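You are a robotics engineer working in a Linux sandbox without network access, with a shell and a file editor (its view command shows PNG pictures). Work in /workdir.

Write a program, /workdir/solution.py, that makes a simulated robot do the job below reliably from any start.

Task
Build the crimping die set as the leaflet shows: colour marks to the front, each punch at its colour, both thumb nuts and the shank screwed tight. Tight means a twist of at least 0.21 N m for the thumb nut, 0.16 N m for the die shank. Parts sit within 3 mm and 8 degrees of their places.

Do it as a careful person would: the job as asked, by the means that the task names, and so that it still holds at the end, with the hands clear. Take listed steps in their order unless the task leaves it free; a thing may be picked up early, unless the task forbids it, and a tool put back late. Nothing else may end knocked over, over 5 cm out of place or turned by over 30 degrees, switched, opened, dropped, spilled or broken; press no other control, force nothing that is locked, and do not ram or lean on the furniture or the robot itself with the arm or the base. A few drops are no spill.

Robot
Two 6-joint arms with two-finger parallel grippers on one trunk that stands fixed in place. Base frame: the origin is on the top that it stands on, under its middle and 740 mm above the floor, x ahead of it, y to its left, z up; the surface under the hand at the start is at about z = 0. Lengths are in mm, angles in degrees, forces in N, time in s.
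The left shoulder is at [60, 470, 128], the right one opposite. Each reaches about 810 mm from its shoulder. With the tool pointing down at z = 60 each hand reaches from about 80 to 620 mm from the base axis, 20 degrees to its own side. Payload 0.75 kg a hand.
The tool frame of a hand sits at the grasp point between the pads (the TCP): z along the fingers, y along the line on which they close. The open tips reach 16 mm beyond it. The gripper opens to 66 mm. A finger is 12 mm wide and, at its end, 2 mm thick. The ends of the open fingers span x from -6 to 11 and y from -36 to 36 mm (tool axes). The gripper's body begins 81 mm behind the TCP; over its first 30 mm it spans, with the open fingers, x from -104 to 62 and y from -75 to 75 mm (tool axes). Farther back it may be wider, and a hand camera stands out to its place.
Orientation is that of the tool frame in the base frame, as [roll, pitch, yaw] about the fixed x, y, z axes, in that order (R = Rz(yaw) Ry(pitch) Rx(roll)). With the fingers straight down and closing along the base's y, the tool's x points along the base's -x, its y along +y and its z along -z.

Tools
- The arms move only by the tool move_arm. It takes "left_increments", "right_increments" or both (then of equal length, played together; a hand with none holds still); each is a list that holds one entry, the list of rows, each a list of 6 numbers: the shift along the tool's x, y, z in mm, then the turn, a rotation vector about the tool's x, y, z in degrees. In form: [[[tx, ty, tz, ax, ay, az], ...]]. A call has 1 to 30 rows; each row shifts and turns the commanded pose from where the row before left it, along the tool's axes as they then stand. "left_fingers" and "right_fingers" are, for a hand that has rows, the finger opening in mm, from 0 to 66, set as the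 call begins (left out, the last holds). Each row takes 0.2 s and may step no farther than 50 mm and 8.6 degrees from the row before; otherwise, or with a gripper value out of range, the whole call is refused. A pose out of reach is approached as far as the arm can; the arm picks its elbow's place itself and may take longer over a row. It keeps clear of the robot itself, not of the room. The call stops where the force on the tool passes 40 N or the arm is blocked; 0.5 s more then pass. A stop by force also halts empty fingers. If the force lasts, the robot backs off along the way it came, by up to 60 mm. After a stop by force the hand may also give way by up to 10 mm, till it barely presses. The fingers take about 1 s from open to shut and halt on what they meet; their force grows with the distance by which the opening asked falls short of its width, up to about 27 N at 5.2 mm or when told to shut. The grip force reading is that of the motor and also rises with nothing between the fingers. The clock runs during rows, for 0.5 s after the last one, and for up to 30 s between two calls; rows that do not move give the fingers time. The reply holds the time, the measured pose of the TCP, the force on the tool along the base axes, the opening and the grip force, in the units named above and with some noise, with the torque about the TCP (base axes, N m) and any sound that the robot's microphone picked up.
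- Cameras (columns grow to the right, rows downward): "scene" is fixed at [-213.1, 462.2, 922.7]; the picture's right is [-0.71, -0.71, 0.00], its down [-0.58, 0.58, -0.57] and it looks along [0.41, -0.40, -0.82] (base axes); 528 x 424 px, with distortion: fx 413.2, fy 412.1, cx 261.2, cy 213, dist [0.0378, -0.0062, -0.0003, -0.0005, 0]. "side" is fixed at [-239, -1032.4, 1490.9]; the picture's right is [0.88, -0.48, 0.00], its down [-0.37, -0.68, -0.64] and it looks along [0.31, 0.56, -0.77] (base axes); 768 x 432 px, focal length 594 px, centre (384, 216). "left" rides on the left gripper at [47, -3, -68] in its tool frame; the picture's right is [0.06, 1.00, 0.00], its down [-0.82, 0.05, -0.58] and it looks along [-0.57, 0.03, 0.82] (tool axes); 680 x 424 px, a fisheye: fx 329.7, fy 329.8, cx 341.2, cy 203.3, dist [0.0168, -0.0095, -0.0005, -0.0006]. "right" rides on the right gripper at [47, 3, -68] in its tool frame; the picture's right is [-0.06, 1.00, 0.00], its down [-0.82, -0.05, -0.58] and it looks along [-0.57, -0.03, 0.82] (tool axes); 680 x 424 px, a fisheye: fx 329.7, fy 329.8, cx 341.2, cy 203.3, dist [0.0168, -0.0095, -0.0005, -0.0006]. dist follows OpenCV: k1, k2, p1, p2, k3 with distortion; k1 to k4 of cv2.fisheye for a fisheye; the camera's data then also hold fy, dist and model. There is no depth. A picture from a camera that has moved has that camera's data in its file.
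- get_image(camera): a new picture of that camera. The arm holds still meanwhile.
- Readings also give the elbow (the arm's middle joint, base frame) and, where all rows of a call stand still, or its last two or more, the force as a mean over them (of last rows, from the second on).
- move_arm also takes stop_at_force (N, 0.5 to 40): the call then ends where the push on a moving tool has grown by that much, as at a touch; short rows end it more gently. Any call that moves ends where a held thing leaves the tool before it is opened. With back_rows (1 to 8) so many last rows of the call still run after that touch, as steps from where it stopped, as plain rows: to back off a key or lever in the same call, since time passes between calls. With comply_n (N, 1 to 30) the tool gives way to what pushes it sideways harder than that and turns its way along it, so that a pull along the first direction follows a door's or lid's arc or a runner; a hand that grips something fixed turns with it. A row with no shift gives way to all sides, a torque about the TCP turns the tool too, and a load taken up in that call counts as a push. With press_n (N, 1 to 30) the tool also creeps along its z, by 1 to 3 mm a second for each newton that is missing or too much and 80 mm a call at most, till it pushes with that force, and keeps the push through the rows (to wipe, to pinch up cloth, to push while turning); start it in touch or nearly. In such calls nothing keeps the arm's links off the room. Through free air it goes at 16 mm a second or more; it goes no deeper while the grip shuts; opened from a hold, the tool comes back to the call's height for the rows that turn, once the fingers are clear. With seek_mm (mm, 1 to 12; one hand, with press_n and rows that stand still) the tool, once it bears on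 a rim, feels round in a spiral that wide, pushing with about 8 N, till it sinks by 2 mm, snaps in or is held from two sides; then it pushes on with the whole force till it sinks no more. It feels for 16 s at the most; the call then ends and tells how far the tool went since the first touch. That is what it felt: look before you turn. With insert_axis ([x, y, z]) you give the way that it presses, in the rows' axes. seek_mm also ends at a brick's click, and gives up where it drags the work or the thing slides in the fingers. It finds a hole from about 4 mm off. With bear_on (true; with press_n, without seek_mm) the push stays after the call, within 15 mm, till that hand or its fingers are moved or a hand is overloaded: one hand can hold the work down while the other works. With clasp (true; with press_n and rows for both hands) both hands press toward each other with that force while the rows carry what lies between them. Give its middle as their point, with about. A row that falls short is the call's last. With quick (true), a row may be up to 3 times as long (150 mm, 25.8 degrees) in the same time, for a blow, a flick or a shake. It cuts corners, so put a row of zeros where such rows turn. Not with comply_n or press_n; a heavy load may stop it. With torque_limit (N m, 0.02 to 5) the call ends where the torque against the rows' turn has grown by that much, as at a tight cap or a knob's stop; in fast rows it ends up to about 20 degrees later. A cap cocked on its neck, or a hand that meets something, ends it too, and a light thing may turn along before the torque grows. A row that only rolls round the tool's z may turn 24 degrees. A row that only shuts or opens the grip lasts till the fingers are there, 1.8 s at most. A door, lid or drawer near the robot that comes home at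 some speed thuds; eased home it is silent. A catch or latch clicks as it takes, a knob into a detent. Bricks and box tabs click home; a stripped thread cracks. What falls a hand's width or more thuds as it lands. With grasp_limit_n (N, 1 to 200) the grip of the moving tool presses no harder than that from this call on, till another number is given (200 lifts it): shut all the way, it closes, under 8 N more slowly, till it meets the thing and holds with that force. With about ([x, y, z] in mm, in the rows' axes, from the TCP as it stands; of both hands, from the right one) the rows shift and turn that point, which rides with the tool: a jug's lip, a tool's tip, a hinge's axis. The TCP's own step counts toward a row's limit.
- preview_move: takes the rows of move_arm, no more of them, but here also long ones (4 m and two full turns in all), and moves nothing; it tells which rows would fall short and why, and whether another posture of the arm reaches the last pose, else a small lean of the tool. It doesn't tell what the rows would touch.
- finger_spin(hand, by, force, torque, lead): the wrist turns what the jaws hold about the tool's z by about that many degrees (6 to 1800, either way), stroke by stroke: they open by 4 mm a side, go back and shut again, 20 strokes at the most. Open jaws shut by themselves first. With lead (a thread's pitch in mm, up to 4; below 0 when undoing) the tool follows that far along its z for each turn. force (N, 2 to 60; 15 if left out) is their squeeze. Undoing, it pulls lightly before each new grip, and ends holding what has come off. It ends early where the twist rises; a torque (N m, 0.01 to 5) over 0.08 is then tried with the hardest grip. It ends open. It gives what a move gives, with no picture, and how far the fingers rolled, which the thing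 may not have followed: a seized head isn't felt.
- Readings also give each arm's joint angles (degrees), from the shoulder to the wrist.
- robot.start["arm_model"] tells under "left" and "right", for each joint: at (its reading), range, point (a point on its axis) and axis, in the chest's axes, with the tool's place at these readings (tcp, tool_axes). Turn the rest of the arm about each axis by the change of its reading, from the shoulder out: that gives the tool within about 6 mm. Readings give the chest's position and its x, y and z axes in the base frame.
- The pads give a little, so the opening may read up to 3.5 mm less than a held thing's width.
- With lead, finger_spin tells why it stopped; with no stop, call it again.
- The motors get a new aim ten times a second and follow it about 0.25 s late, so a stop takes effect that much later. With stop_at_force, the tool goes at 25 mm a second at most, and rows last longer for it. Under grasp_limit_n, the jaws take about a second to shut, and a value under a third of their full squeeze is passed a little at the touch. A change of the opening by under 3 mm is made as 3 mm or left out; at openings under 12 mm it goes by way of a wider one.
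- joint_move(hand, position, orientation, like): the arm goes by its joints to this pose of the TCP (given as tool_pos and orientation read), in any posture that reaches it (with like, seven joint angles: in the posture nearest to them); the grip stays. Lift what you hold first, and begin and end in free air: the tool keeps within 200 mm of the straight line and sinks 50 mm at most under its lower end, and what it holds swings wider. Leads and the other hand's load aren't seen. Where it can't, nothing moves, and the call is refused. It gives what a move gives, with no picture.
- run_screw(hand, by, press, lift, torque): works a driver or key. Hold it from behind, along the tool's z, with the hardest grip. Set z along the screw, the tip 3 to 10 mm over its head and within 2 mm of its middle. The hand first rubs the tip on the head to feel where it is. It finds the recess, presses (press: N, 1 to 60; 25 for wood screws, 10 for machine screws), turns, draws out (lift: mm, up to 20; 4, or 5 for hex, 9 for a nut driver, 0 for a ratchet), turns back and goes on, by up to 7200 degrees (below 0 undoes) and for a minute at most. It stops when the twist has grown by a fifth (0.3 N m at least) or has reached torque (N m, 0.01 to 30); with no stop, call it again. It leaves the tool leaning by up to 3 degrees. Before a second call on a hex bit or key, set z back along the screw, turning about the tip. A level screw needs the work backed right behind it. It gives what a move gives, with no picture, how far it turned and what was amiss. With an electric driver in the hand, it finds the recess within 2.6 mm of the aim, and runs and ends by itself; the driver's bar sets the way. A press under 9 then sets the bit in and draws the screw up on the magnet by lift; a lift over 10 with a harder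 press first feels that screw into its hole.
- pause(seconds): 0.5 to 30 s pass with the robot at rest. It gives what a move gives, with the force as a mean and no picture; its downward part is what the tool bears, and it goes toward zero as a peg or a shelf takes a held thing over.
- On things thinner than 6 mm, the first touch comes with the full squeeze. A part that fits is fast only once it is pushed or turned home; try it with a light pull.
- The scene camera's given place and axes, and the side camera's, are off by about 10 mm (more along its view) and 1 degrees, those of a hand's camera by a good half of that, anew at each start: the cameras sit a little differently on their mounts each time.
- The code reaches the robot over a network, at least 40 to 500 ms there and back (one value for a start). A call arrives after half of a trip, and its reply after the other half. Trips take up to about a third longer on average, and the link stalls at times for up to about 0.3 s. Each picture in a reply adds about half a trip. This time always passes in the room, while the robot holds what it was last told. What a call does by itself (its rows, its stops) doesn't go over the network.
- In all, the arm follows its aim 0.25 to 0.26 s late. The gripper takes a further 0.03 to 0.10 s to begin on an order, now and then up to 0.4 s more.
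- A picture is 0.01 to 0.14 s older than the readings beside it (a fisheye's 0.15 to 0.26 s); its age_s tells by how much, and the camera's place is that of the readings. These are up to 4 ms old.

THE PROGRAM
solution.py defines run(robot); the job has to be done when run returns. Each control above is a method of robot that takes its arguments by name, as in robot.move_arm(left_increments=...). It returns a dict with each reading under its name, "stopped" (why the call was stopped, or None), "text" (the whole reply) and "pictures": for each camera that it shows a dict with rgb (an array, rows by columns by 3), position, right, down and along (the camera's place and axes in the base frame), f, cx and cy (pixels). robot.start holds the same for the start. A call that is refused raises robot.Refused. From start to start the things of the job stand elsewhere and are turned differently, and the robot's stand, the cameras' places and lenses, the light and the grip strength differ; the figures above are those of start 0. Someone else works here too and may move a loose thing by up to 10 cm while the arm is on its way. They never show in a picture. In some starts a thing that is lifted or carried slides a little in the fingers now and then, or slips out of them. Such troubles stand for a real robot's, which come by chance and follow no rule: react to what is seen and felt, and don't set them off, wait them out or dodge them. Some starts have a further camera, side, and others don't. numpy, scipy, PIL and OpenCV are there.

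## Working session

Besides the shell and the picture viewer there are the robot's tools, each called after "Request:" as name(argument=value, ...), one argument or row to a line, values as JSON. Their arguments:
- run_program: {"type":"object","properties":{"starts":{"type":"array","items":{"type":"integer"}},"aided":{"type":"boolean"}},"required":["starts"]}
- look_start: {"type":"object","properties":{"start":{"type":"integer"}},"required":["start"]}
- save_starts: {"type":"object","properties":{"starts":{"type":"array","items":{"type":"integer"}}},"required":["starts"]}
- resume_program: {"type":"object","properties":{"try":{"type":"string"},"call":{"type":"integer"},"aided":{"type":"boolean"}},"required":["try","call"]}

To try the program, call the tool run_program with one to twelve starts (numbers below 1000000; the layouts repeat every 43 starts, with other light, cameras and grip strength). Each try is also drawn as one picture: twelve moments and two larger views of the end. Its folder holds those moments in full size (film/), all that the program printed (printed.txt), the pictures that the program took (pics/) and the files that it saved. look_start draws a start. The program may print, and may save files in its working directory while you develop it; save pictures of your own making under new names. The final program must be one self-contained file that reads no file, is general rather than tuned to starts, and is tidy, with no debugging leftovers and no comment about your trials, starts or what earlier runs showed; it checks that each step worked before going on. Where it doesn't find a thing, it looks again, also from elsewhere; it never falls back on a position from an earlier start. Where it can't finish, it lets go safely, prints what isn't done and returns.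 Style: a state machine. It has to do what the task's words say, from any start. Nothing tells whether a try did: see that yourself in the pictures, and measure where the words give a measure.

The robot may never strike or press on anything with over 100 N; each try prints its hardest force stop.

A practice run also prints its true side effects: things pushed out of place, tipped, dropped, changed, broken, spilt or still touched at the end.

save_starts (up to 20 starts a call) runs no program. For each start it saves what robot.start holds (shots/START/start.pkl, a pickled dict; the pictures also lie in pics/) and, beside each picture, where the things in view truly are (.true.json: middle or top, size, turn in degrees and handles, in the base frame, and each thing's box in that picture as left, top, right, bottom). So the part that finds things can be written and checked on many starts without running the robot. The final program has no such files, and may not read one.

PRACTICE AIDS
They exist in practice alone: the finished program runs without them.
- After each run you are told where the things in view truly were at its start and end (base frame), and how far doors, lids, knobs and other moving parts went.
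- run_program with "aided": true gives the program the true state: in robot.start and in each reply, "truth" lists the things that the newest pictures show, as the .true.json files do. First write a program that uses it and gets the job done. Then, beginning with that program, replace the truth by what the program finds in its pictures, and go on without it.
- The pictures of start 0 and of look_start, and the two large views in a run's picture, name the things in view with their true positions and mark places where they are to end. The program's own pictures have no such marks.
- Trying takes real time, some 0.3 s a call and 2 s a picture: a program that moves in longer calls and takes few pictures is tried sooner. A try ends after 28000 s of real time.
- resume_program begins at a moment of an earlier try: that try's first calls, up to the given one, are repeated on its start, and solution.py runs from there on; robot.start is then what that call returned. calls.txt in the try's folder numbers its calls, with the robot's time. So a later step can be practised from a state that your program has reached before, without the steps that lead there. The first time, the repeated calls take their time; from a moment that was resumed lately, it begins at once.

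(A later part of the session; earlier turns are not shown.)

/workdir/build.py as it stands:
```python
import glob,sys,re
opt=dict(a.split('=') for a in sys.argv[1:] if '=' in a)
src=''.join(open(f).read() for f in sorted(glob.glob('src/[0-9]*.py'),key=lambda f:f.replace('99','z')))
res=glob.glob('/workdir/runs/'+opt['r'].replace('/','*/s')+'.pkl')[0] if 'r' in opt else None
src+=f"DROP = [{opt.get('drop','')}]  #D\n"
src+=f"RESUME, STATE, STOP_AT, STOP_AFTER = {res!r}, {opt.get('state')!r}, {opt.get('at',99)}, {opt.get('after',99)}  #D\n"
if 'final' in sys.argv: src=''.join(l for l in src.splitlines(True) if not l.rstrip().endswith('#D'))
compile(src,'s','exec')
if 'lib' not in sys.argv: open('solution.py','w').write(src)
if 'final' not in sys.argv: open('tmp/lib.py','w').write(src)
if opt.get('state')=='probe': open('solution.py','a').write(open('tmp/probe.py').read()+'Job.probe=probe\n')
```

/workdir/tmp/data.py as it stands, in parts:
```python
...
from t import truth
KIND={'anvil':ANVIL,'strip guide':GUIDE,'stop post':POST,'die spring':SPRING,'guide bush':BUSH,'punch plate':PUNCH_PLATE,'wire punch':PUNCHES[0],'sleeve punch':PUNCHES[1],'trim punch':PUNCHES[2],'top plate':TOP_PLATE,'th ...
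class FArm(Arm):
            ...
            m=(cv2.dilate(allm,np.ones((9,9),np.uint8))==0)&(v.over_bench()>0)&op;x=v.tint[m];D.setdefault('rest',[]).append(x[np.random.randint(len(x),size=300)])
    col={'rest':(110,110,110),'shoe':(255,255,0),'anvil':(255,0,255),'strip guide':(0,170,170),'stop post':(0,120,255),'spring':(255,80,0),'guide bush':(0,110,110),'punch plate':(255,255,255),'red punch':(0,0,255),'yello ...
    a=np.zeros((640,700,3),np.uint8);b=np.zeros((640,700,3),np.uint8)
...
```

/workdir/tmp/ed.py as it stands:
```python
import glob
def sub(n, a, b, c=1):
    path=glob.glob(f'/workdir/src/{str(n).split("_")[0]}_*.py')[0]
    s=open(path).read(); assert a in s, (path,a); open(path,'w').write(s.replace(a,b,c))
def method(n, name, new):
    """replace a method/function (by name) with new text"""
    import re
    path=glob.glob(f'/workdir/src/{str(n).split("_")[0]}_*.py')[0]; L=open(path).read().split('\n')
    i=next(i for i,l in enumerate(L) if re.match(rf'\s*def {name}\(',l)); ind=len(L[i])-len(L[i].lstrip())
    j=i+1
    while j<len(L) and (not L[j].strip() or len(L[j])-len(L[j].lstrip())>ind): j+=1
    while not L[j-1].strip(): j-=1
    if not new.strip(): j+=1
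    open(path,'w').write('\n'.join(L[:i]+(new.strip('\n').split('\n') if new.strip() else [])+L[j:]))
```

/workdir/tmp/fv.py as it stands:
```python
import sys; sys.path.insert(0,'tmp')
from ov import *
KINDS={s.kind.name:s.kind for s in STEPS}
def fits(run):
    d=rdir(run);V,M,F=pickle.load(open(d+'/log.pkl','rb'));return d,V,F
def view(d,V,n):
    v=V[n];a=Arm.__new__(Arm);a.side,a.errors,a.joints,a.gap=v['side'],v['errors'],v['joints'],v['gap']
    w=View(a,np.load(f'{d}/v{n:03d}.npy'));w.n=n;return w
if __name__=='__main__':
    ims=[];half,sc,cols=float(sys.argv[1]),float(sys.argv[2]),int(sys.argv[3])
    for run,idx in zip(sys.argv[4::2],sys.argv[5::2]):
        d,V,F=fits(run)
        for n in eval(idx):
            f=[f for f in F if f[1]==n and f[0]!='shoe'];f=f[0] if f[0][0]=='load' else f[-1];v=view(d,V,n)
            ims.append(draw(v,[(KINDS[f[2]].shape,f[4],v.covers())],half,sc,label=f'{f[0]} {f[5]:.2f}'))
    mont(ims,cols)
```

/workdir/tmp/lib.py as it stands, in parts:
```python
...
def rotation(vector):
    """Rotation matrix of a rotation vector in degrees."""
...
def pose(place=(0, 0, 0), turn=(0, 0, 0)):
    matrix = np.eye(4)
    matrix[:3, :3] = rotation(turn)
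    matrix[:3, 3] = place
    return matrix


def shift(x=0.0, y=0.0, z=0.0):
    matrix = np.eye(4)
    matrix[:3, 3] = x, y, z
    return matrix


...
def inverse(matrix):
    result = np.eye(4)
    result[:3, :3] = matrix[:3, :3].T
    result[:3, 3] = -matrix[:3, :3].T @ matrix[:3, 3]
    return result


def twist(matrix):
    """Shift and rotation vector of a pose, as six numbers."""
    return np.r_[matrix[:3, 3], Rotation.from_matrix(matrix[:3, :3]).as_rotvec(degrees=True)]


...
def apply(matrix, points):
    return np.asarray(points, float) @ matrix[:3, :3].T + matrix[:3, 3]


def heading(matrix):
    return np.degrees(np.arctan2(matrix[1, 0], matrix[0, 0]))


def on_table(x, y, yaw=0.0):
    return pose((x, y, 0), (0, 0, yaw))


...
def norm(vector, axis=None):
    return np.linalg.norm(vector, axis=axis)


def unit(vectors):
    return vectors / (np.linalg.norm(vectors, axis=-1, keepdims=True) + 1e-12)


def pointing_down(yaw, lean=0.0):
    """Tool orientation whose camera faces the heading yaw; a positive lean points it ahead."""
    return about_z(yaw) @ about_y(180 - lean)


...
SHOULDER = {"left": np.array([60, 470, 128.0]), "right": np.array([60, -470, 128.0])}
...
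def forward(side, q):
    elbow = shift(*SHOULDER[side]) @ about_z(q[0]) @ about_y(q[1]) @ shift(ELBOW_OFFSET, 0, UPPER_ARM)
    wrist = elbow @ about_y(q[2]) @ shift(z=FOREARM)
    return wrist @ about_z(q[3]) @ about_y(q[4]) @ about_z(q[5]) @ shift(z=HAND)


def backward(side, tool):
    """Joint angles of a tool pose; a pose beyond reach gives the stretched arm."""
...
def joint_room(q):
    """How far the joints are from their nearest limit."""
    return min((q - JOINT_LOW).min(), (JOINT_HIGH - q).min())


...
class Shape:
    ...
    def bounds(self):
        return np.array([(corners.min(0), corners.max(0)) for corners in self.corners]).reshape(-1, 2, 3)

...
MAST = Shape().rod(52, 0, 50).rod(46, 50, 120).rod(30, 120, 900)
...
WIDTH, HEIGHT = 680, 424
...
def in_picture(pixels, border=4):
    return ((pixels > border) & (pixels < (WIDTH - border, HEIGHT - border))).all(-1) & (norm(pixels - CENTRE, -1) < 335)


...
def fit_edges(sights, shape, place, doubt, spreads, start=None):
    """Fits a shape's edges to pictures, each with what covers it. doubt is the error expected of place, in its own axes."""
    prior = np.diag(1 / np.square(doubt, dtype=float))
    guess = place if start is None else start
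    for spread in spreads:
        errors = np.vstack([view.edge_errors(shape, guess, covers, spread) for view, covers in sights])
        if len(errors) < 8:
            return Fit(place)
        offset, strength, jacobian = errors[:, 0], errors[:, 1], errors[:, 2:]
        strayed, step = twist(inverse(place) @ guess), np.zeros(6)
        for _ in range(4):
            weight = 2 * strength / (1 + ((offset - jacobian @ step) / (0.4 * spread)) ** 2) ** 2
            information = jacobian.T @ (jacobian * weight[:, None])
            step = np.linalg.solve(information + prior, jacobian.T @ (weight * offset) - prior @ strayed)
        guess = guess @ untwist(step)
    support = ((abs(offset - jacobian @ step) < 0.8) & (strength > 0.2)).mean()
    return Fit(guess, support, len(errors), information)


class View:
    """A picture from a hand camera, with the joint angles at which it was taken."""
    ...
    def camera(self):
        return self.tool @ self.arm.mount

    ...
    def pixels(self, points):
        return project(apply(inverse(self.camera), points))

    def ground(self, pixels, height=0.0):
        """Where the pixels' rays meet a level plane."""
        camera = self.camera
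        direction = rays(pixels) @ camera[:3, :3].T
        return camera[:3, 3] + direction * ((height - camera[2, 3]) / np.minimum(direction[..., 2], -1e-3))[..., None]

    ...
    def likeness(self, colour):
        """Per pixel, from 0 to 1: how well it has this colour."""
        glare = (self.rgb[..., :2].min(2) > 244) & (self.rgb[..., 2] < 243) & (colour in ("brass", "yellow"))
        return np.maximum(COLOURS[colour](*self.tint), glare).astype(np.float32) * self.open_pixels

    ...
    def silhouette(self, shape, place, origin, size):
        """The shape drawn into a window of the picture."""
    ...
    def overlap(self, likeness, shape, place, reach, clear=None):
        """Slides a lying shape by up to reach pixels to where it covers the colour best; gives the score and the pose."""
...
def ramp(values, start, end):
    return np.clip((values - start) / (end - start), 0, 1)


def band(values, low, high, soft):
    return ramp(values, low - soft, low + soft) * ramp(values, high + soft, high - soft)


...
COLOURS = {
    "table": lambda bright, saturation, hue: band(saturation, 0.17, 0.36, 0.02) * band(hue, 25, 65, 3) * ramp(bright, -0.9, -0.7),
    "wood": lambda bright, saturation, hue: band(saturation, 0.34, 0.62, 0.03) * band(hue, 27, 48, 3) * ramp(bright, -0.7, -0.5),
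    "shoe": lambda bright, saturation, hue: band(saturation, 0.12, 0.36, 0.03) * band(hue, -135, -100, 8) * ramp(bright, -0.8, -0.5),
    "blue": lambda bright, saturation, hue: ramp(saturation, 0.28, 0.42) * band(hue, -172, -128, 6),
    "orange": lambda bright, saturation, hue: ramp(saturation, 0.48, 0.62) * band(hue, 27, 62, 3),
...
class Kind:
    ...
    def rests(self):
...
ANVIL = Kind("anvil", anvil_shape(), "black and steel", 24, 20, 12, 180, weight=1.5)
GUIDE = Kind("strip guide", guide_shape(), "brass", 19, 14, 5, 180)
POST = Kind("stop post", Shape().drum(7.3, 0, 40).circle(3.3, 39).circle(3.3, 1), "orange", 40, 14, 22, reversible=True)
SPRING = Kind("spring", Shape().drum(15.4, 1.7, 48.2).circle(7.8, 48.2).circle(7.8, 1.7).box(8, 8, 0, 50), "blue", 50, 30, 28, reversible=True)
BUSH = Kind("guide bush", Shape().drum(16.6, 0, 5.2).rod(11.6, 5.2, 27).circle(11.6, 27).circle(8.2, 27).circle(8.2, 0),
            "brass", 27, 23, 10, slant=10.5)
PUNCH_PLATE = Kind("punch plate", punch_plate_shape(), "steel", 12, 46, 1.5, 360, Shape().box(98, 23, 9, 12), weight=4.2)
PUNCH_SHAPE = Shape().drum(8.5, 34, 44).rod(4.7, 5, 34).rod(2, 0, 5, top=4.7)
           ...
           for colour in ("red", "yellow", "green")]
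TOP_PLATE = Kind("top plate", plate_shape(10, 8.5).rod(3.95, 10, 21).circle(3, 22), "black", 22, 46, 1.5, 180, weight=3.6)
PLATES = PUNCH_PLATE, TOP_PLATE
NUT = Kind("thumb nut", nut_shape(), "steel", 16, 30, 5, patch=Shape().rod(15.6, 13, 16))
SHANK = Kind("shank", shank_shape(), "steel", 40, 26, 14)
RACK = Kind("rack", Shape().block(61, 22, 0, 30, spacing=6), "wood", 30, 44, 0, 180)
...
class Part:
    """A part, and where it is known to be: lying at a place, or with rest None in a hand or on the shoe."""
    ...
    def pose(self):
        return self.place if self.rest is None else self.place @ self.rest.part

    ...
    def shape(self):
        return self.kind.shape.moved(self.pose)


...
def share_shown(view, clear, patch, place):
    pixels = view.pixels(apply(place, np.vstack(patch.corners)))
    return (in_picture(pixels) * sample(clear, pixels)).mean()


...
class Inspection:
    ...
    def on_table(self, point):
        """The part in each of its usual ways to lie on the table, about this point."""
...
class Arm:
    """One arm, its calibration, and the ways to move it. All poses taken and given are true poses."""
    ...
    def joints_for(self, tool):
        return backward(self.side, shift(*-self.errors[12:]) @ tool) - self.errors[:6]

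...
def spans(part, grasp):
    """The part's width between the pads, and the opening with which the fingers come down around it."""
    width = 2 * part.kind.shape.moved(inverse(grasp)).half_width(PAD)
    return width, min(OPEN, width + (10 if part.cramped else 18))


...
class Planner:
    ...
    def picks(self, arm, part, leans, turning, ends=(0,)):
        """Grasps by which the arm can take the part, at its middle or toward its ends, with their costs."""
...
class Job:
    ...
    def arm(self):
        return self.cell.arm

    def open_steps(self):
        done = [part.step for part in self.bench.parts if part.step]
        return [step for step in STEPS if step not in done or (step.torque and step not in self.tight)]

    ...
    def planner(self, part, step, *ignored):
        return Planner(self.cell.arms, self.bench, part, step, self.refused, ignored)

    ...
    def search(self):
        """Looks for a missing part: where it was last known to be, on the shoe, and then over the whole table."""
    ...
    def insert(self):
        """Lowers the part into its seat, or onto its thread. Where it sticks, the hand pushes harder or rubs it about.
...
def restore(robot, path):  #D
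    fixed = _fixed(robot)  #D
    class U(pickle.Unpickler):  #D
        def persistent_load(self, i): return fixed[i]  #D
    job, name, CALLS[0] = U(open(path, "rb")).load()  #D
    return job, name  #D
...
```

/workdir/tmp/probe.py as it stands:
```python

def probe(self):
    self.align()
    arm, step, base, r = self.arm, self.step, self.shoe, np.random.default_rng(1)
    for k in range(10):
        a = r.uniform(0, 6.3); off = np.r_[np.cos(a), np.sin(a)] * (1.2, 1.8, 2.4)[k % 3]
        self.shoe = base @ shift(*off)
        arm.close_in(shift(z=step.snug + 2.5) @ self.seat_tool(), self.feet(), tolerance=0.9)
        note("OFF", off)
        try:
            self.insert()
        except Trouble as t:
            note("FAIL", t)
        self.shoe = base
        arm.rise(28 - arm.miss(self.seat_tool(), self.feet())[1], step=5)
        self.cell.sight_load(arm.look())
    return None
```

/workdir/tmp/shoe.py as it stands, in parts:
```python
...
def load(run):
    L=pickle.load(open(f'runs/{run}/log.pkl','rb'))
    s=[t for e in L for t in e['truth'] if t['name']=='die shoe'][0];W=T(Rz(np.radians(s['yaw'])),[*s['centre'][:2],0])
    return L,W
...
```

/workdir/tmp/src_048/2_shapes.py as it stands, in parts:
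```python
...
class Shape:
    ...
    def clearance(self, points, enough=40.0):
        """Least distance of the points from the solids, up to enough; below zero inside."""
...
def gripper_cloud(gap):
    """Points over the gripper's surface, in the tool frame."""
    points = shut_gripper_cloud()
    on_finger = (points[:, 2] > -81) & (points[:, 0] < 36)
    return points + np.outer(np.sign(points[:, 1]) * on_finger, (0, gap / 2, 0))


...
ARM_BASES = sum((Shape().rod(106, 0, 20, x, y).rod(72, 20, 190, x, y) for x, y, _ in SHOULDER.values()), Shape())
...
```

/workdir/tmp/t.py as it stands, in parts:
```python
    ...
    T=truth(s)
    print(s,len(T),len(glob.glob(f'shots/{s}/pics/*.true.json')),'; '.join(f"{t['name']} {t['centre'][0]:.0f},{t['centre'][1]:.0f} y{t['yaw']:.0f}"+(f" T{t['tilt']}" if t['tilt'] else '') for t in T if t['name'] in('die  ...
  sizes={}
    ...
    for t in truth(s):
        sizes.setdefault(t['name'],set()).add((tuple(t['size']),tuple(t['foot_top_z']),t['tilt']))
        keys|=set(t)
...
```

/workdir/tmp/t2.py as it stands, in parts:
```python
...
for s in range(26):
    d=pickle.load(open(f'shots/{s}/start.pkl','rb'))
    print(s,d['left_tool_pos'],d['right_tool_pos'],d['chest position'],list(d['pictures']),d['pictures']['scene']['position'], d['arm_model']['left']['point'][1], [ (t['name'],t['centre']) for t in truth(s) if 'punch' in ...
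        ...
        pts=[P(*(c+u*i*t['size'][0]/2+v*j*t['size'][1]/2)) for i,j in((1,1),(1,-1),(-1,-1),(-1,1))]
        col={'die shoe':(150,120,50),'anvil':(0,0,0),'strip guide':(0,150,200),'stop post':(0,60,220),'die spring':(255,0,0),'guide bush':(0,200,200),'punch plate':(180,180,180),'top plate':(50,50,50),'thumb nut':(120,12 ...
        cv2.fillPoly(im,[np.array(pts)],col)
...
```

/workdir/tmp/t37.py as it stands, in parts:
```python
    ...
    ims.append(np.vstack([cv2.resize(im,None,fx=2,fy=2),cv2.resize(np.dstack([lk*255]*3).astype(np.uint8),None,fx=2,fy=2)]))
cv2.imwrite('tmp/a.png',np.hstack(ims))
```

```bash
cd /workdir && cat > tmp/t38.py <<'E'
import sys,json; sys.path.insert(0,'tmp')
from fv import *
NAME={'anvil':'anvil','strip guide':'strip guide','stop post':'stop post','die spring':'spring','guide bush':'guide bush','punch plate':'punch plate','wire punch':'red punch','sleeve punch':'yellow punch','trim punch':'green punch','top plate':'top plate','thumb nut':'thumb nut','punch block':'rack','die shank':'shank'}
KINDS['rack']=RACK
def shots():
    for d in sorted(glob.glob('shots/*'),key=lambda d:int(d[6:])):
        class R: start=pickle.load(open(d+'/start.pkl','rb'))
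        for side in ('left','right'):
            v=View(Arm(R,side),R.start['pictures'][side]['rgb'])
            yield d[6:]+side[0],v,json.load(open(f'{d}/pics/000_{side}.true.json'))['things']
def logs(pats=('040*','042*','049*')):
    for d in sorted(sum((glob.glob('runs/'+p) for p in pats),[])):
        V=pickle.load(open(d+'/log.pkl','rb'))[0];E={v['side']:v['errors'] for v in V[:34]}
        for n in range(16):
            V[n]['errors']=E[V[n]['side']]
            yield d[5:].replace('_start','_')+':%d'%n,view(d,V,n),V[n]['truth']
def scores(src):
    for tag,v,T in src:
        for t in T:
            if t['name'] not in NAME or t['tilt']>5 or t['foot_top_z'][0]>6: continue
            k=KINDS[NAME[t['name']]];r=k.rests[0];pl=on_table(*t['centre'][:2],t['yaw'])
            if 'box' in t and ':' not in tag:
                px=v.pixels(apply(pl,np.vstack(r.shape.corners)));b=np.reshape(t['box'],(2,2)).mean(0);a=(px.min(0)+px.max(0))/2
                g=v.ground(np.array([a,b]),k.height/2);pl=shift(*g[1]-g[0])@pl
            if share_shown(v,v.open_pixels,r.patch,pl)<0.99 or norm(v.camera[:3,3]-pl[:3,3])>430 or not in_picture(v.pixels(pl[:3,3]),25): continue
            s,p=v.overlap(v.likeness(k.colour),r.patch,pl,6)
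            yield k.name,s,tag,v,pl,r
if __name__=='__main__':
    R={}
    import itertools
    for name,s,tag,v,pl,r in scores(itertools.chain(shots(),logs())):
        p=v.pixels(apply(pl,r.patch.bounds.mean((0,1))));m=cv2.erode(v.silhouette(r.patch,pl,(0,0),(WIDTH,HEIGHT)),np.ones((5,5),np.uint8))>0
        R.setdefault(name,[]).append((s,tag,cv2.getRectSubPix(v.rgb,(70,70),tuple(map(float,p))),[float(np.median(x[m])) for x in v.tint],np.median(v.rgb[m],0)))
    pickle.dump(R,open('tmp/col.pkl','wb'))
    for k,L in R.items():
        L.sort(key=lambda x:x[0]);s=np.array([x[0] for x in L])
        print(k,len(L),np.percentile(s,[2,10,25,50]).round(2),' '.join('%s=%.2f'%(x[1],x[0]) for x in L[:4]))
    cv2.imwrite('tmp/a.png',np.vstack([np.hstack([x[2][...,::-1] for x in (L[:14]+L[:14])[:14]]) for L in R.values() if len(L)>=7]))
E
time python tmp/t38.py
```

```text
guide bush 121 [0.5 0.6 0.8 0.9] 049_30:12=0.44 040_8:9=0.49 049_26:9=0.52 040_3:9=0.52
strip guide 128 [0.2 0.6 0.8 0.8] 042_12:9=0.09 0l=0.12 049_30:9=0.15 040_6:10=0.27
stop post 126 [0.2 0.5 0.8 0.9] 040_1:9=0.17 049_29:12=0.18 042_11:10=0.23 040_6:13=0.24
thumb nut 89 [0.6 0.8 0.8 0.8] 040_3:4=0.57 040_6:4=0.60 040_1:4=0.65 042_14:4=0.72
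top plate 47 [0.3 0.8 0.8 0.9] 040_7:4=0.16 049_29:4=0.29 049_30:4=0.62 042_12:4=0.71
anvil 59 [0.6 0.7 0.8 0.9] 040_8:9=0.56 89l=0.56 042_11:9=0.61 042_12:6=0.62
spring 129 [0.7 0.8 0.9 0.9] 040_6:13=0.51 132r=0.54 89r=0.64 042_14:12=0.68
punch plate 37 [0.7 0.7 0.8 0.8] 19l=0.70 042_14:12=0.71 62l=0.72 105l=0.72
red punch 40 [0.1 0.7 0.8 0.9] 049_30:0=0.12 049_30:7=0.15 040_7:7=0.21 042_10:0=0.65
yellow punch 48 [0.4 0.6 0.7 0.8] 049_30:7=0.36 040_7:6=0.40 040_7:7=0.44 040_3:5=0.48
green punch 47 [0.6 0.7 0.7 0.8] 040_7:7=0.44 159r=0.60 042_14:6=0.63 042_14:5=0.64
real	0m35.439s
user	0m55.016s
sys	0m1.052s
```

View /workdir/tmp/a.png

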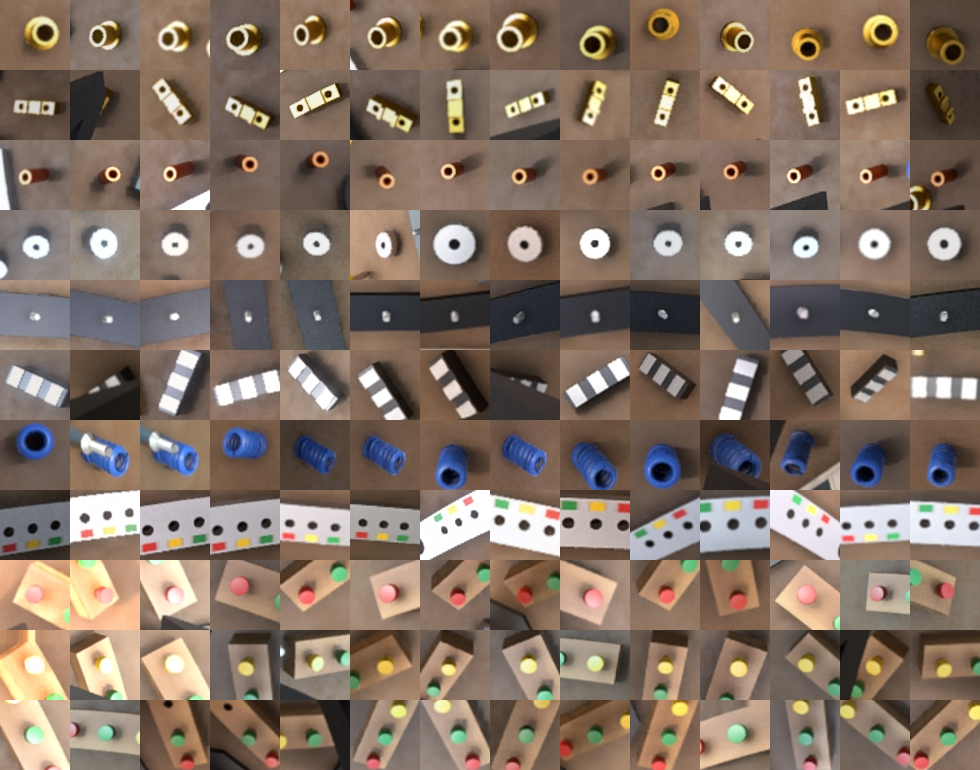

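```bash
cd /workdir/tmp && cat > e.py <<'E'
from ed import *
method('3b','likeness','''
    def likeness(self, colour):
        """Per pixel, from 0 to 1: how well it has this colour. Glare washes a colour out, or leaves a white spot in it."""
        bright, saturation, hue = self.tint
        red, green, blue = np.moveaxis(self.rgb > 244, -1, 0)
        likeness = COLOURS[colour](bright, saturation, hue).astype(np.float32)
        if colour == "red":
            likeness = np.maximum(likeness, (red & ~green) * ramp(saturation, 0.07, 0.13) * band(hue, 68, 118, 4))
        if colour in ("brass", "yellow"):
            likeness = np.maximum(likeness, red & green & ~blue)
        if colour in ("brass", "yellow", "orange", "red"):
            likeness = np.maximum(likeness, red * cv2.morphologyEx(likeness, cv2.MORPH_CLOSE, np.ones((13, 13), np.uint8)))
        return likeness.astype(np.float32) * self.open_pixels
''')
E
python e.py && cd .. && python build.py lib && python tmp/t38.py; grep -n "^ARM_BASES\|^MAST" -A1 src/2_shapes.py; grep -n "def gripper_cloud" -B22 -A14 src/2_shapes.py | grep -v '^[0-9]*-$' | cut -c1-170; cat tmp/ov.py | head -12
```

```text
guide bush 121 [0.5 0.7 0.8 0.9] 049_30:12=0.44 040_8:9=0.50 040_3:9=0.52 049_30:10=0.56
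strip guide 128 [0.2 0.7 0.8 0.9] 042_12:9=0.09 0l=0.12 049_30:9=0.16 040_6:10=0.27
stop post 126 [0.2 0.5 0.8 0.9] 040_1:9=0.19 040_6:13=0.24 049_29:12=0.24 040_6:14=0.26
thumb nut 89 [0.6 0.8 0.8 0.8] 040_3:4=0.57 040_6:4=0.60 040_1:4=0.65 042_14:4=0.72
top plate 47 [0.3 0.8 0.8 0.9] 040_7:4=0.16 049_29:4=0.29 049_30:4=0.62 042_12:4=0.71
anvil 59 [0.6 0.7 0.8 0.9] 040_8:9=0.56 89l=0.56 042_11:9=0.61 042_12:6=0.62
spring 129 [0.7 0.8 0.9 0.9] 040_6:13=0.51 132r=0.54 89r=0.64 042_14:12=0.68
punch plate 37 [0.7 0.7 0.8 0.8] 19l=0.70 042_14:12=0.71 62l=0.72 105l=0.72
red punch 40 [0.7 0.7 0.8 0.9] 042_10:0=0.65 040_7:7=0.66 042_10:7=0.68 049_30:7=0.68
yellow punch 48 [0.6 0.6 0.7 0.8] 040_3:5=0.48 040_6:5=0.59 040_4:6=0.60 042_10:5=0.60
green punch 47 [0.6 0.7 0.7 0.8] 040_7:7=0.44 159r=0.60 042_14:6=0.63 042_14:5=0.64
251:MAST = Shape().rod(52, 0, 50).rod(46, 50, 120).rod(30, 120, 900)
252:ARM_BASES = sum((Shape().rod(106, 0, 20, x, y).rod(72, 20, 190, x, y) for x, y, _ in SHOULDER.values()), Shape())
253-LEAFLET_WIDTH, LEAFLET_DEPTH = 420.0, 195.0
147-    z, x0, x1, y0, y1 = section
148-    return [(x, side * (gap / 2 + y), z) for x in (x0, x1) for y in (y0, y1)]
151-def fingers(gap):
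152-    """Both fingers as solids, in the tool frame."""
153-    shape = Shape()
154-    for side, (a, b) in product((1, -1), ((0, 2), (1, 5))):
155-        shape.solid([p for section in FINGER_SECTIONS[a:b] for p in finger_section(section, gap, side)])
156-    return shape
159-def finger_edges(gap):
160-    """The edges that the fingers show to their own camera."""
161-    shape = Shape()
162-    for side in (1, -1):
163-        near, far, outer, inner = ((x, side * (gap / 2 + y), z) for x, y, z in (
164-            (8.74, 0.23, 16.36), (-1.14, -0.19, 15.07), (17.8, 22.8, -31.5), (-23.5, 6.15, -45.4)))
165-        shape.line(near, outer, 22).line(near, far, 4).line(far, inner, 22)
166-    return shape
169:def gripper_cloud(gap):
170-    """Points over the gripper's surface, in the tool frame."""
171-    points = shut_gripper_cloud()
172-    on_finger = (points[:, 2] > -81) & (points[:, 0] < 36)
173-    return points + np.outer(np.sign(points[:, 1]) * on_finger, (0, gap / 2, 0))
176-@cache
177-def shut_gripper_cloud():
178-    sections = np.array(FINGER_SECTIONS)[::-1]
179-    points = []
180-    for z, side in product(np.r_[16, 12, np.arange(6, -82, -7)], (1, -1)):
181-        x0, x1, y0, y1 = (np.interp(z, sections[:, 0], column) for column in sections.T[1:])
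182-        xs, ys = np.linspace(x0, x1, 3 + int((x1 - x0) // 14)), np.linspace(y0, y1, 2 + int((y1 - y0) // 10))
183-        points += [(x, side * (y + 0.01), z) for x, y in product(xs, ys) if x in (x0, x1) or y in (y0, y1)]
import sys,glob; sys.path.insert(0,'tmp')
from lib import *
import lib
lib.note=lambda *a:None
class R: pass
def rdir(run): return glob.glob(f'/workdir/runs/{run}*')[0]
def state(run,n):
    """job snapshot right after view n was taken, and the view"""
    d=rdir(run);V=pickle.load(open(d+'/log.pkl','rb'))[0];v=V[n]
    ss=sorted(int(f.split('/s')[-1][:-4]) for f in glob.glob(d+'/s[0-9]*.pkl'))
    for s in ss:
        job,name=lib.restore(R(),f'{d}/s{s}.pkl')
```

```bash
cd /workdir && cat runs/03[4-9]*/notes.txt runs/04*/notes.txt | grep '^  part' | awk '{for(i=3;i<=NF;i++) if($i ~ /^-?[0-9]+\.[0-9]+$/){ if($i<0.4) print $3,$4,$i,$(i+1),$(i+2); break}}' | sort | tr '\n' ';'; cat runs/03[4-9]*/notes.txt runs/04*/notes.txt | grep -c '^  part'; cat > tmp/t39.py <<'E'
import sys; sys.path.insert(0,'tmp')
from fv import *
job,name=lib.restore(R(),'runs/049_start29/s181.pkl')
for k,v in vars(Part(ANVIL)).items(): [vars(p).setdefault(k,v) for p in job.bench.parts]
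part=min(job.bench.loose,key=lambda p:norm(p.place[:2,3]-(140,356)));step=job.open_steps()[0]
P=job.planner(part,step);arm=job.cell.arms[1];print(heading(part.place))
for cr in (False,True):
  part.cramped=cr
  for lean in (0,10,-10,18,25,34,42,-24,-38):
    for cost,g,_ in P.picks(arm,part,[lean],False,(0,)):
        t=part.pose@g;q=arm.joints_for(t);c=gripper_cloud(spans(part,g)[1])
        print(cr,lean,round(cost,1),q.round(),[round(ARM_BASES.clearance(apply(shift(z=z)@t,gripper_cloud(o)),90)) for z,o in ((0,32),(55,32),(55,66))],'tool x',t[:3,0].round(1))
  break
E
python tmp/t39.py; grep -h -i 'robot.s body\|blocked' runs/0[0-4]*/notes.txt | cut -c1-150 | sort | uniq -c | sort -rn | head -8; sed -n 183,190p src/2_shapes.py
```

```text
anvil upright 0.00 0.00 103;anvil upright 0.00 0.00 105;anvil upright 0.00 0.00 105;anvil upright 0.00 0.00 105;anvil upright 0.00 0.01 96;anvil upright 0.01 0.00 103;guide bush 0.00 0.00 96;spring upright 0.00 0.03 71;strip guide 0.00 0.00 101;strip guide 0.00 0.00 102;strip guide 0.30 0.60 81;strip guide 0.30 0.78 78;strip guide 0.31 0.76 76;strip guide 0.38 0.57 82;strip guide 0.38 0.79 86;strip guide 0.39 0.60 82;strip guide 0.39 0.65 77;strip guide 0.39 0.73 86;836
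168.22561321062375
False 0 60.0 [-53. -26. 159.  -1.  47. -41.] [9, 14, 8] tool x [-1.   0.2  0. ]
False -10 55.1 [-45. -18. 154.  -8.  52. -28.] [11, 27, 21] tool x [-1.   0.2  0.2]
False 18 64.0 [-41. -13. 151. -11.  58. 157.] [7, 7, 7] tool x [ 0.9 -0.2 -0.3]
False 25 54.6 [-38.  -7. 148. -13.  63. 162.] [13, 13, 13] tool x [ 0.9 -0.2 -0.4]
False 34 53.2 [-35.   0. 143. -14.  69. 166.] [16, 26, 26] tool x [ 0.8 -0.2 -0.6]
False -24 49.7 [-38.  -6. 147. -12.  62. -18.] [15, 39, 39] tool x [-0.9  0.2  0.4]
False -38 45.9 [-33.   5. 140. -15.  71. -13.] [19, 39, 39] tool x [-0.8  0.2  0.6]
      3 STOPPED right move_arm None ["right hand out of reach, approached as far as the arm can: row 2 (row 2: the arm would meet the robot's body; short by 7
      3 STOPPED right move_arm None ["right hand out of reach, approached as far as the arm can: row 2 (row 2: the arm would meet the robot's body; short by 6
      1 STOPPED right move_arm stopped in row 12 (right hand): the arm was blocked (hand on the other arm); the commanded pose is now the measured one []
      1 STOPPED right move_arm None ["right hand out of reach, approached as far as the arm can: row 3 (row 3: the arm would meet the robot's body; short by 4
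      1 STOPPED right move_arm None ["right hand out of reach, approached as far as the arm can: row 1 (row 1: the arm would meet the robot's body; short by 9
      1 STOPPED left move_arm stopped in row 18 (left hand): the arm was blocked (arm near the robot's body); the commanded pose is now the measured one []
      1 STOPPED left move_arm None ["left hand out of reach, approached as far as the arm can: row 3 (row 3: the arm would meet the robot's body; short by 9.0
      1 STOPPED left move_arm None ["left hand out of reach, approached as far as the arm can: row 28 (row 28: the arm would meet the robot's body; short by 1
        points += [(x, side * (y + 0.01), z) for x, y in product(xs, ys) if x in (x0, x1) or y in (y0, y1)]
    for box, spacing in zip(BODY_BOXES, (13, 9, 10, 30)):
        grid = np.array(list(product(*(np.linspace(a, b, 2 + (b - a) // spacing) for a, b in box))))
        points += list(grid[(grid[:, :, None] == np.array(box)).any((1, 2))])
    return np.array(points)


# ---------------------------------------------------------------- the die set
```

```bash
cd /workdir && grep -n "^BODY_BOXES" -A2 src/2_shapes.py; grep -n "^JOINT_LOW\|^SHOULDER\|^UPPER_ARM\|HAND =" src/1_geometry.py; python build.py lib && cp tmp/lib.py solution.py && cat >> solution.py <<'E'


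def run(robot):
    rng = np.random.default_rng(1); out = []
    for side in ("left", "right"):
        arm = Arm(robot, side); sg = 1 if side == "left" else -1; S = SHOULDER[side] * (1, 1, 0); n = 0
        while n < (220 if side == "left" else 120):
            mast = n % 4 == 3
            az = rng.uniform(-100, 60) * sg if not mast else rng.uniform(-20, 100) * sg
            d = rotation((0, 0, az))[:, 0]; z = rng.choice([12, 25, 45, 70, 110, 160]); C = S * (not mast)
            R = pointing_down(rng.uniform(0, 360), rng.choice([0, 0, 12, -12, 24, -24, 34, 42, -38, 54]))
            tools = [shift(*C + r * d + (0, 0, z)) @ R for r in np.arange(300, 50, -10)]
            qs = [arm.joints_for(t) for t in tools]
            ok = [joint_room(q) > 1 for q in qs] + [False]
            k = ok.index(False)
            if k < 14 or np.abs(np.diff(qs[:k], axis=0)).max() > 15: continue
            path = [forward(side, q) for q in np.linspace(arm.joints, qs[0], 6)[:-1]] + tools[:k]
            rows = [twist(inverse(a) @ b).round(4).tolist() for a, b in zip(path, path[1:])]
            try: text = robot.preview_move(**{side + "_increments": [rows]})["text"]
            except robot.Refused as e: text = "REFUSED " + str(e)
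            out.append((side, mast, path[1:], text)); n += 1
    pickle.dump(out, open("prev.pkl", "wb"))
E
```

```text
141:BODY_BOXES = (                       # rail, hand camera, front bracket, motor
142-    ((-22, 22), (-75, 75), (-111, -81)), ((38, 62), (-12, 12), (-82, -58)),
143-    ((-104, -40), (-23, 23), (-125, -81)), ((-35, 35), (-40, 40), (-215, -111)))
120:SHOULDER = {"left": np.array([60, 470, 128.0]), "right": np.array([60, -470, 128.0])}
122:JOINT_LOW = np.array([-150, -95, 14, -120, 10, -168])
124:ELBOW_OFFSET, UPPER_ARM, FOREARM, HAND = 60.0, 300.0, 300.0, 199.75
```

Request:
run_program(
  starts=[0],
  aided=true,
)

```text
start 0: the program ran to its end; ended at 31 s after 340 calls; force stops 0; side effects: none; picture: runs/052_start0/film.png
truly, at the start (base frame, mm): die shoe middle [256.0, -182.0, 63.0], turned 32.0 degrees; anvil middle [321.0, 69.0, 12.0], turned -99.0 degrees; strip guide middle [160.0, 179.0, 10.0], turned 76.0 degrees; stop post middle [390.0, -26.0, 20.0], turned -41.0 degrees; die spring middle [373.0, 17.0, 25.0], turned 176.0 degrees; guide bush middle [350.0, 225.0, 14.0], turned -38.0 degrees; strip guide middle [523.0, 363.0, 10.0], turned 151.0 degrees; stop post middle [410.0, 280.0, 20.0], turned -51.0 degrees; die spring middle [128.0, 361.0, 25.0], turned -56.0 degrees; guide bush middle [275.0, 180.0, 14.0], turned 179.0 degrees; punch plate middle [461.0, -14.0, 6.0], turned 84.0 degrees; wire punch middle [268.0, -435.0, 26.0], turned -104.0 degrees; sleeve punch middle [288.0, -354.0, 26.0], turned -104.0 degrees; trim punch middle [278.0, -394.0, 26.0], turned -104.0 degrees; top plate middle [211.0, -20.0, 11.0], turned -179.0 degrees; thumb nut middle [445.0, -241.0, 8.0], turned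 -76.0 degrees
truly, at the end (base frame, mm): die shoe middle [256.0, -182.0, 63.0], turned 32.0 degrees; anvil middle [321.0, 69.0, 12.0], turned -99.0 degrees; strip guide middle [160.0, 179.0, 10.0], turned 76.0 degrees; stop post middle [390.0, -26.0, 20.0], turned -41.0 degrees; die spring middle [373.0, 17.0, 25.0], turned 176.0 degrees; guide bush middle [350.0, 225.0, 14.0], turned -38.0 degrees; strip guide middle [523.0, 363.0, 10.0], turned 151.0 degrees; stop post middle [410.0, 280.0, 20.0], turned -51.0 degrees; die spring middle [128.0, 361.0, 25.0], turned -56.0 degrees; guide bush middle [275.0, 180.0, 14.0], turned 179.0 degrees; punch plate middle [461.0, -14.0, 6.0], turned 84.0 degrees; wire punch middle [268.0, -435.0, 26.0], turned -104.0 degrees; sleeve punch middle [288.0, -354.0, 26.0], turned -104.0 degrees; trim punch middle [278.0, -394.0, 26.0], turned -104.0 degrees; top plate middle [211.0, -20.0, 11.0], turned -179.0 degrees; thumb nut middle [445.0, -241.0, 8.0], turned -76.0 degrees
```

```bash
cd /workdir && python build.py final; python - <<'E'
import pickle,glob,re,collections
o=pickle.load(open(sorted(glob.glob('runs/*/prev.pkl'))[-1],'rb'))
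for x in o[:3]: print(x[3][:500],'\n')
print(collections.Counter(m for x in o for m in set(re.findall(r'\d+: ([a-zA-Z][^;)]*)',x[3]))).most_common(8))
E
```

```text
left hand would fall short: row 23, 24, 25, 26, 27, 28, 29 (row 23: the arm would meet the robot's body; short by 11.0 mm and 0.0 degrees; no clear posture reaches the last pose from here) 

left hand would fall short: row 18, 19, 20, 21, 22, 23, 24 (row 18: the arm would meet the robot's body; short by 4.0 mm and 0.0 degrees; no clear posture reaches the last pose from here) 

left hand would fall short: row 26, 27, 28, 29 (row 26: the arm would meet the robot's body; short by 10.0 mm and 0.0 degrees; no clear posture reaches the last pose from here) 

[("the arm would meet the robot's body", 282)]
```

```bash
cd /workdir && cat > tmp/t40.py <<'E'
import sys,re; sys.path.insert(0,'tmp')
from fv import *
o=pickle.load(open(sorted(glob.glob('runs/*/prev.pkl'))[-1],'rb'))
B={False:[],True:[]};free={False:[],True:[]}
for side,mast,path,text in o:
    m=re.search(r"\(row (\d+): the arm would meet the robot's body; short by (\S+) mm and (\S+) deg",text)
    if m:
        r,s=int(m.group(1)),float(m.group(2))
        if r<7 or s>14 or float(m.group(3))>1: continue
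        t=path[r-1].copy();t[:3,3]+=unit(path[r-2][:3,3]-t[:3,3])*s;B[mast].append((side,t))
    else: free[mast].append((side,path[-1]))
if __name__=='__main__':
  for mast in (False,True):
    sh=MAST if mast else ARM_BASES
    c=np.array([sh.clearance(apply(t,gripper_cloud(40)),150) for s,t in B[mast]])
    print(mast,len(c),np.percentile(c,[0,5,25,50,75,95,100]).round(),'free',np.percentile([sh.clearance(apply(t,gripper_cloud(40)),150) for s,t in free[mast]],[0,25,50]).round())
    # axis model
    for name,pts in (('tcp',[(0,0,0)]),('-50',[(0,0,-50)]),('-96',[(0,0,-96)]),('-150',[(0,0,-150)]),('wrist',[(0,0,-200)])):
        d=np.array([norm((apply(t,pts)-SHOULDER[s]*(not mast))[:,:2],1).min() for s,t in B[mast]])
        print('  ',name,np.percentile(d,[0,5,25,50,75,95,100]).round())
E
python tmp/t40.py
```

```text
False 216 [-34. -28. -12.  17.  26.  35.  37.] free [-47. -36. -33.]
   tcp [ 64.  87. 126. 155. 172. 195. 228.]
   -50 [ 67.  80. 123. 163. 174. 189. 218.]
   -96 [ 61.  76. 130. 167. 180. 191. 209.]
   -150 [ 49.  75. 139. 170. 189. 213. 241.]
   wrist [ 47.  79. 143. 174. 203. 239. 276.]
True 64 [-29. -27. -22. -16.  -7.   2.  11.] free [-28. -24. -14.]
   tcp [ 65.  67.  79.  89. 112. 155. 172.]
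   -50 [ 59.  65.  78.  95. 101. 133. 152.]
   -96 [ 42.  54.  77.  89. 106. 125. 136.]
   -150 [ 22.  45.  69.  90. 114. 132. 152.]
   wrist [ 12.  34.  67.  95. 122. 156. 178.]
```

```bash
cd /workdir && cat > tmp/t41.py <<'E'
from t40 import *
from scipy.optimize import least_squares
P=B[False];T=np.array([shift(*-SHOULDER[s]*(1,1,0))@t for s,t in P]);F=np.array([shift(*-SHOULDER[s]*(1,1,0))@t for s,t in free[False]])
az=np.degrees(np.arctan2(T[:,1,3],T[:,0,3]))*np.array([1 if s=='left' else -1 for s,t in P])
c=np.array([ARM_BASES.clearance(apply(t,gripper_cloud(40)),150) for s,t in P])
print('by z',[(z,np.percentile(c[abs(T[:,2,3]-z)<3],[0,25,50,75,100]).round().astype(int).tolist()) for z in (12,25,45,70,110,160)])
print('by az',[(a,np.percentile(c[abs(az-a)<16],[0,25,50,75,100]).round().astype(int).tolist()) for a in (-85,-55,-25,5,45)])
# hand spheres against an upright capsule 0..top
def dist(x,T):
    S=x[1:].reshape(-1,4);p=np.einsum('nij,kj->nki',T[:,:3,:3],S[:,:3])+T[:,None,:3,3]
    return (np.hypot(norm(p[...,:2],2),np.maximum(p[...,2]-x[0],0))-S[:,3]).min(1)
rng=np.random.default_rng(0)
for K in (3,5,7):
    best=None
    for i in range(25):
        x=np.r_[rng.uniform(30,150),np.c_[rng.normal(size=(K,3))*(40,35,50)+(0,0,-70),np.full(K,110)].ravel()]
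        r=least_squares(lambda x:np.r_[dist(x,T),np.minimum(dist(x,F),0)],x,loss='soft_l1',f_scale=2,max_nfev=60)
        if best is None or r.cost<best.cost: best=r
    print(K,np.percentile(dist(best.x,T),[0,5,25,75,95,100]).round(1),best.x[0].round(),best.x[1:].reshape(-1,4).round().tolist())
E
cd /workdir && PYTHONPATH=tmp python tmp/t41.py
```

```text
Traceback (most recent call last):
  File "/workdir/tmp/t41.py", line 1, in <module>
    from t40 import *
  File "/workdir/tmp/t40.py", line 2, in <module>
    from fv import *
  File "/workdir/tmp/fv.py", line 2, in <module>
    from ov import *
  File "/workdir/tmp/ov.py", line 2, in <module>
    from lib import *
  File "/workdir/tmp/lib.py", line 12, in <module>
    import cv2
ModuleNotFoundError: No module named 'cv2'
```

```bash
cd /workdir && python tmp/t41.py
```

```text
by z [(12, [-14, 20, 26, 32, 37]), (25, [-28, 17, 24, 28, 36]), (45, [-28, 13, 20, 26, 35]), (70, [-30, 6, 17, 29, 37]), (110, [-33, -26, -20, -12, 0]), (160, [-34, -25, -21, -16, -11])]
by az [(-85, [-30, -12, 13, 25, 37]), (-55, [-31, -16, 16, 27, 37]), (-25, [-31, -8, 15, 27, 37]), (5, [-33, -6, 13, 26, 37]), (45, [-34, -13, 22, 26, 37])]
3 [-15.8 -11.3  -4.5   5.5  24.3  30.2] 33.0 [[-5.0, -1.0, -145.0, 203.0], [3.0, -42.0, -41.0, 141.0], [-0.0, 30.0, -44.0, 153.0]]
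5 [-17.4 -11.1  -5.1   4.7  22.8  29.7] 31.0 [[3.0, -43.0, -44.0, 142.0], [-21.0, -2.0, 35.0, 106.0], [-0.0, 28.0, -56.0, 161.0], [-66.0, -7.0, -195.0, 203.0], [43.0, -100.0, -84.0, 86.0]]
7 [-17.4 -10.5  -4.3   5.2  19.1  31.9] 34.0 [[-26.0, -3.0, -70.0, 110.0], [-21.0, -2.0, 32.0, 107.0], [-1.0, 28.0, -90.0, 169.0], [32.0, 31.0, -4.0, 109.0], [-8.0, 42.0, -40.0, 139.0], [2.0, -42.0, -53.0, 146.0], [-35.0, -40.0, -134.0, 167.0]]
```

```bash
cd /workdir && cat > tmp/t42.py <<'E'
from t40 import *
P=B[False]+free[False];cl=gripper_cloud(66)
pts=np.vstack([(apply(t,cl)-SHOULDER[s]*(1,1,0))*(1,1 if s=='left' else -1,1) for s,t in P])
r=norm(pts[:,:2],1);az=np.degrees(np.arctan2(pts[:,1],pts[:,0]))
print('z\\az',list(range(-100,70,20)))
for z in range(0,240,15):
    print(z,[int(r[m].min()) if (m:=(pts[:,2]>=z)&(pts[:,2]<z+15)&(abs(az-a)<10)).any() else 0 for a in range(-100,70,20)])
E
python tmp/t42.py
```

```text
z\az [-100, -80, -60, -40, -20, 0, 20, 40, 60]
0 [129, 98, 116, 113, 107, 109, 110, 114, 125]
15 [105, 102, 117, 113, 108, 106, 111, 110, 119]
30 [107, 105, 108, 114, 112, 104, 114, 116, 112]
45 [110, 106, 108, 113, 113, 103, 110, 114, 109]
60 [103, 99, 107, 104, 109, 102, 108, 103, 104]
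75 [103, 88, 90, 93, 76, 79, 102, 103, 104]
90 [66, 64, 52, 59, 62, 64, 63, 59, 58]
105 [58, 42, 49, 57, 54, 57, 55, 52, 56]
120 [31, 32, 34, 39, 44, 49, 48, 45, 48]
135 [22, 23, 23, 25, 27, 23, 24, 24, 29]
150 [24, 20, 16, 18, 17, 17, 17, 18, 21]
165 [15, 17, 9, 17, 12, 9, 11, 10, 8]
180 [2, 2, 6, 10, 11, 2, 7, 6, 7]
195 [2, 6, 2, 3, 4, 1, 3, 2, 11]
210 [5, 5, 3, 4, 5, 7, 6, 5, 4]
225 [0, 3, 4, 5, 8, 8, 4, 4, 5]
```

```bash
cd /workdir && cat > tmp/t43.py <<'E'
from t40 import *
P=B[False]
def cl(p,R,H,rho):
    a,b=norm(p[:,:2],1)-(R-rho),p[:,2]-(H-rho)
    d=np.where((a>0)&(b>0),np.hypot(a,b),np.maximum(a,b))-rho;return d.min(),d.argmin()
for gap in (66,30):
  C=gripper_cloud(gap)
  for R,H,rho in ((110,80,0),(110,90,30),(112,100,30),(112,110,60)):
    d=np.array([cl(apply(t,C)-SHOULDER[s]*(1,1,0),R,H,rho) for s,t in P])
    print(gap,R,H,rho,np.percentile(d[:,0],[0,5,25,50,75,95,100]).round())
C=gripper_cloud(66);d=np.array([cl(apply(t,C)-SHOULDER[s]*(1,1,0),110,90,30) for s,t in P])
for i in np.argsort(-d[:,0])[:40:4]:
    s,t=P[i];a=Arm.__new__(Arm);q=backward(s,t);print(d[i,0].round(),C[int(d[i,1])].round(),t[2,3].round(),q.round())
P=B[True]
pts=np.vstack([apply(t,C) for s,t in P+free[True]]);r=norm(pts[:,:2],1)
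print([(z,int(r[(pts[:,2]>=z)&(pts[:,2]<z+25)].min())) for z in range(0,300,25)])
E
python tmp/t43.py
```

```text
66 110 80 0 [-11.  -5.   0.   4.  12.  62.  67.]
66 110 90 30 [-11.  -4.   2.   5.   9.  54.  60.]
66 112 100 30 [-17.  -8.  -5.  -1.   3.  44.  50.]
66 112 110 60 [-19. -14.  -3.   3.   7.  34.  53.]
30 110 80 0 [-11.  -1.   7.  13.  17.  62.  67.]
30 110 90 30 [-11.  -0.   5.  13.  20.  54.  64.]
30 112 100 30 [-17.  -7.  -1.   5.  14.  44.  54.]
30 112 110 60 [-19.  -9.   1.   9.  18.  35.  53.]
60.0 [ 9. 34. 16.] 160.0 [ -38.  -56.  153.   39.   98. -110.]
55.0 [ 9. 34. 16.] 160.0 [  -8.  -65.  152.   34.  100. -100.]
54.0 [-1. 33. 16.] 160.0 [ 124.  -63.  146.  -12.   95. -100.]
53.0 [ 9. 33. 16.] 160.0 [-33. -65. 146.  11.  95. -68.]
52.0 [ 9. 33. 16.] 160.0 [ -81.  -48.  144.   14.  104. -145.]
17.0 [-11.  75. -81.] 12.0 [ 93. -14. 151.   0.  42. -93.]
13.0 [ 62.  12. -58.] 45.0 [ 96. -31. 156.   0.  55. -11.]
12.0 [-23.  39. -43.] 25.0 [ -90.  -25.  157.    0.   48. -166.]
11.0 [-20.  58. -36.] 45.0 [  64.  -26.  153.    0.   53. -139.]
10.0 [ -9. -55. -29.] 45.0 [-18. -21. 150. -14.  55. 116.]
[(0, 50), (25, 38), (50, 26), (75, 22), (100, 2), (125, 4), (150, 2), (175, 0), (200, 1), (225, 1), (250, 2), (275, 1)]
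```

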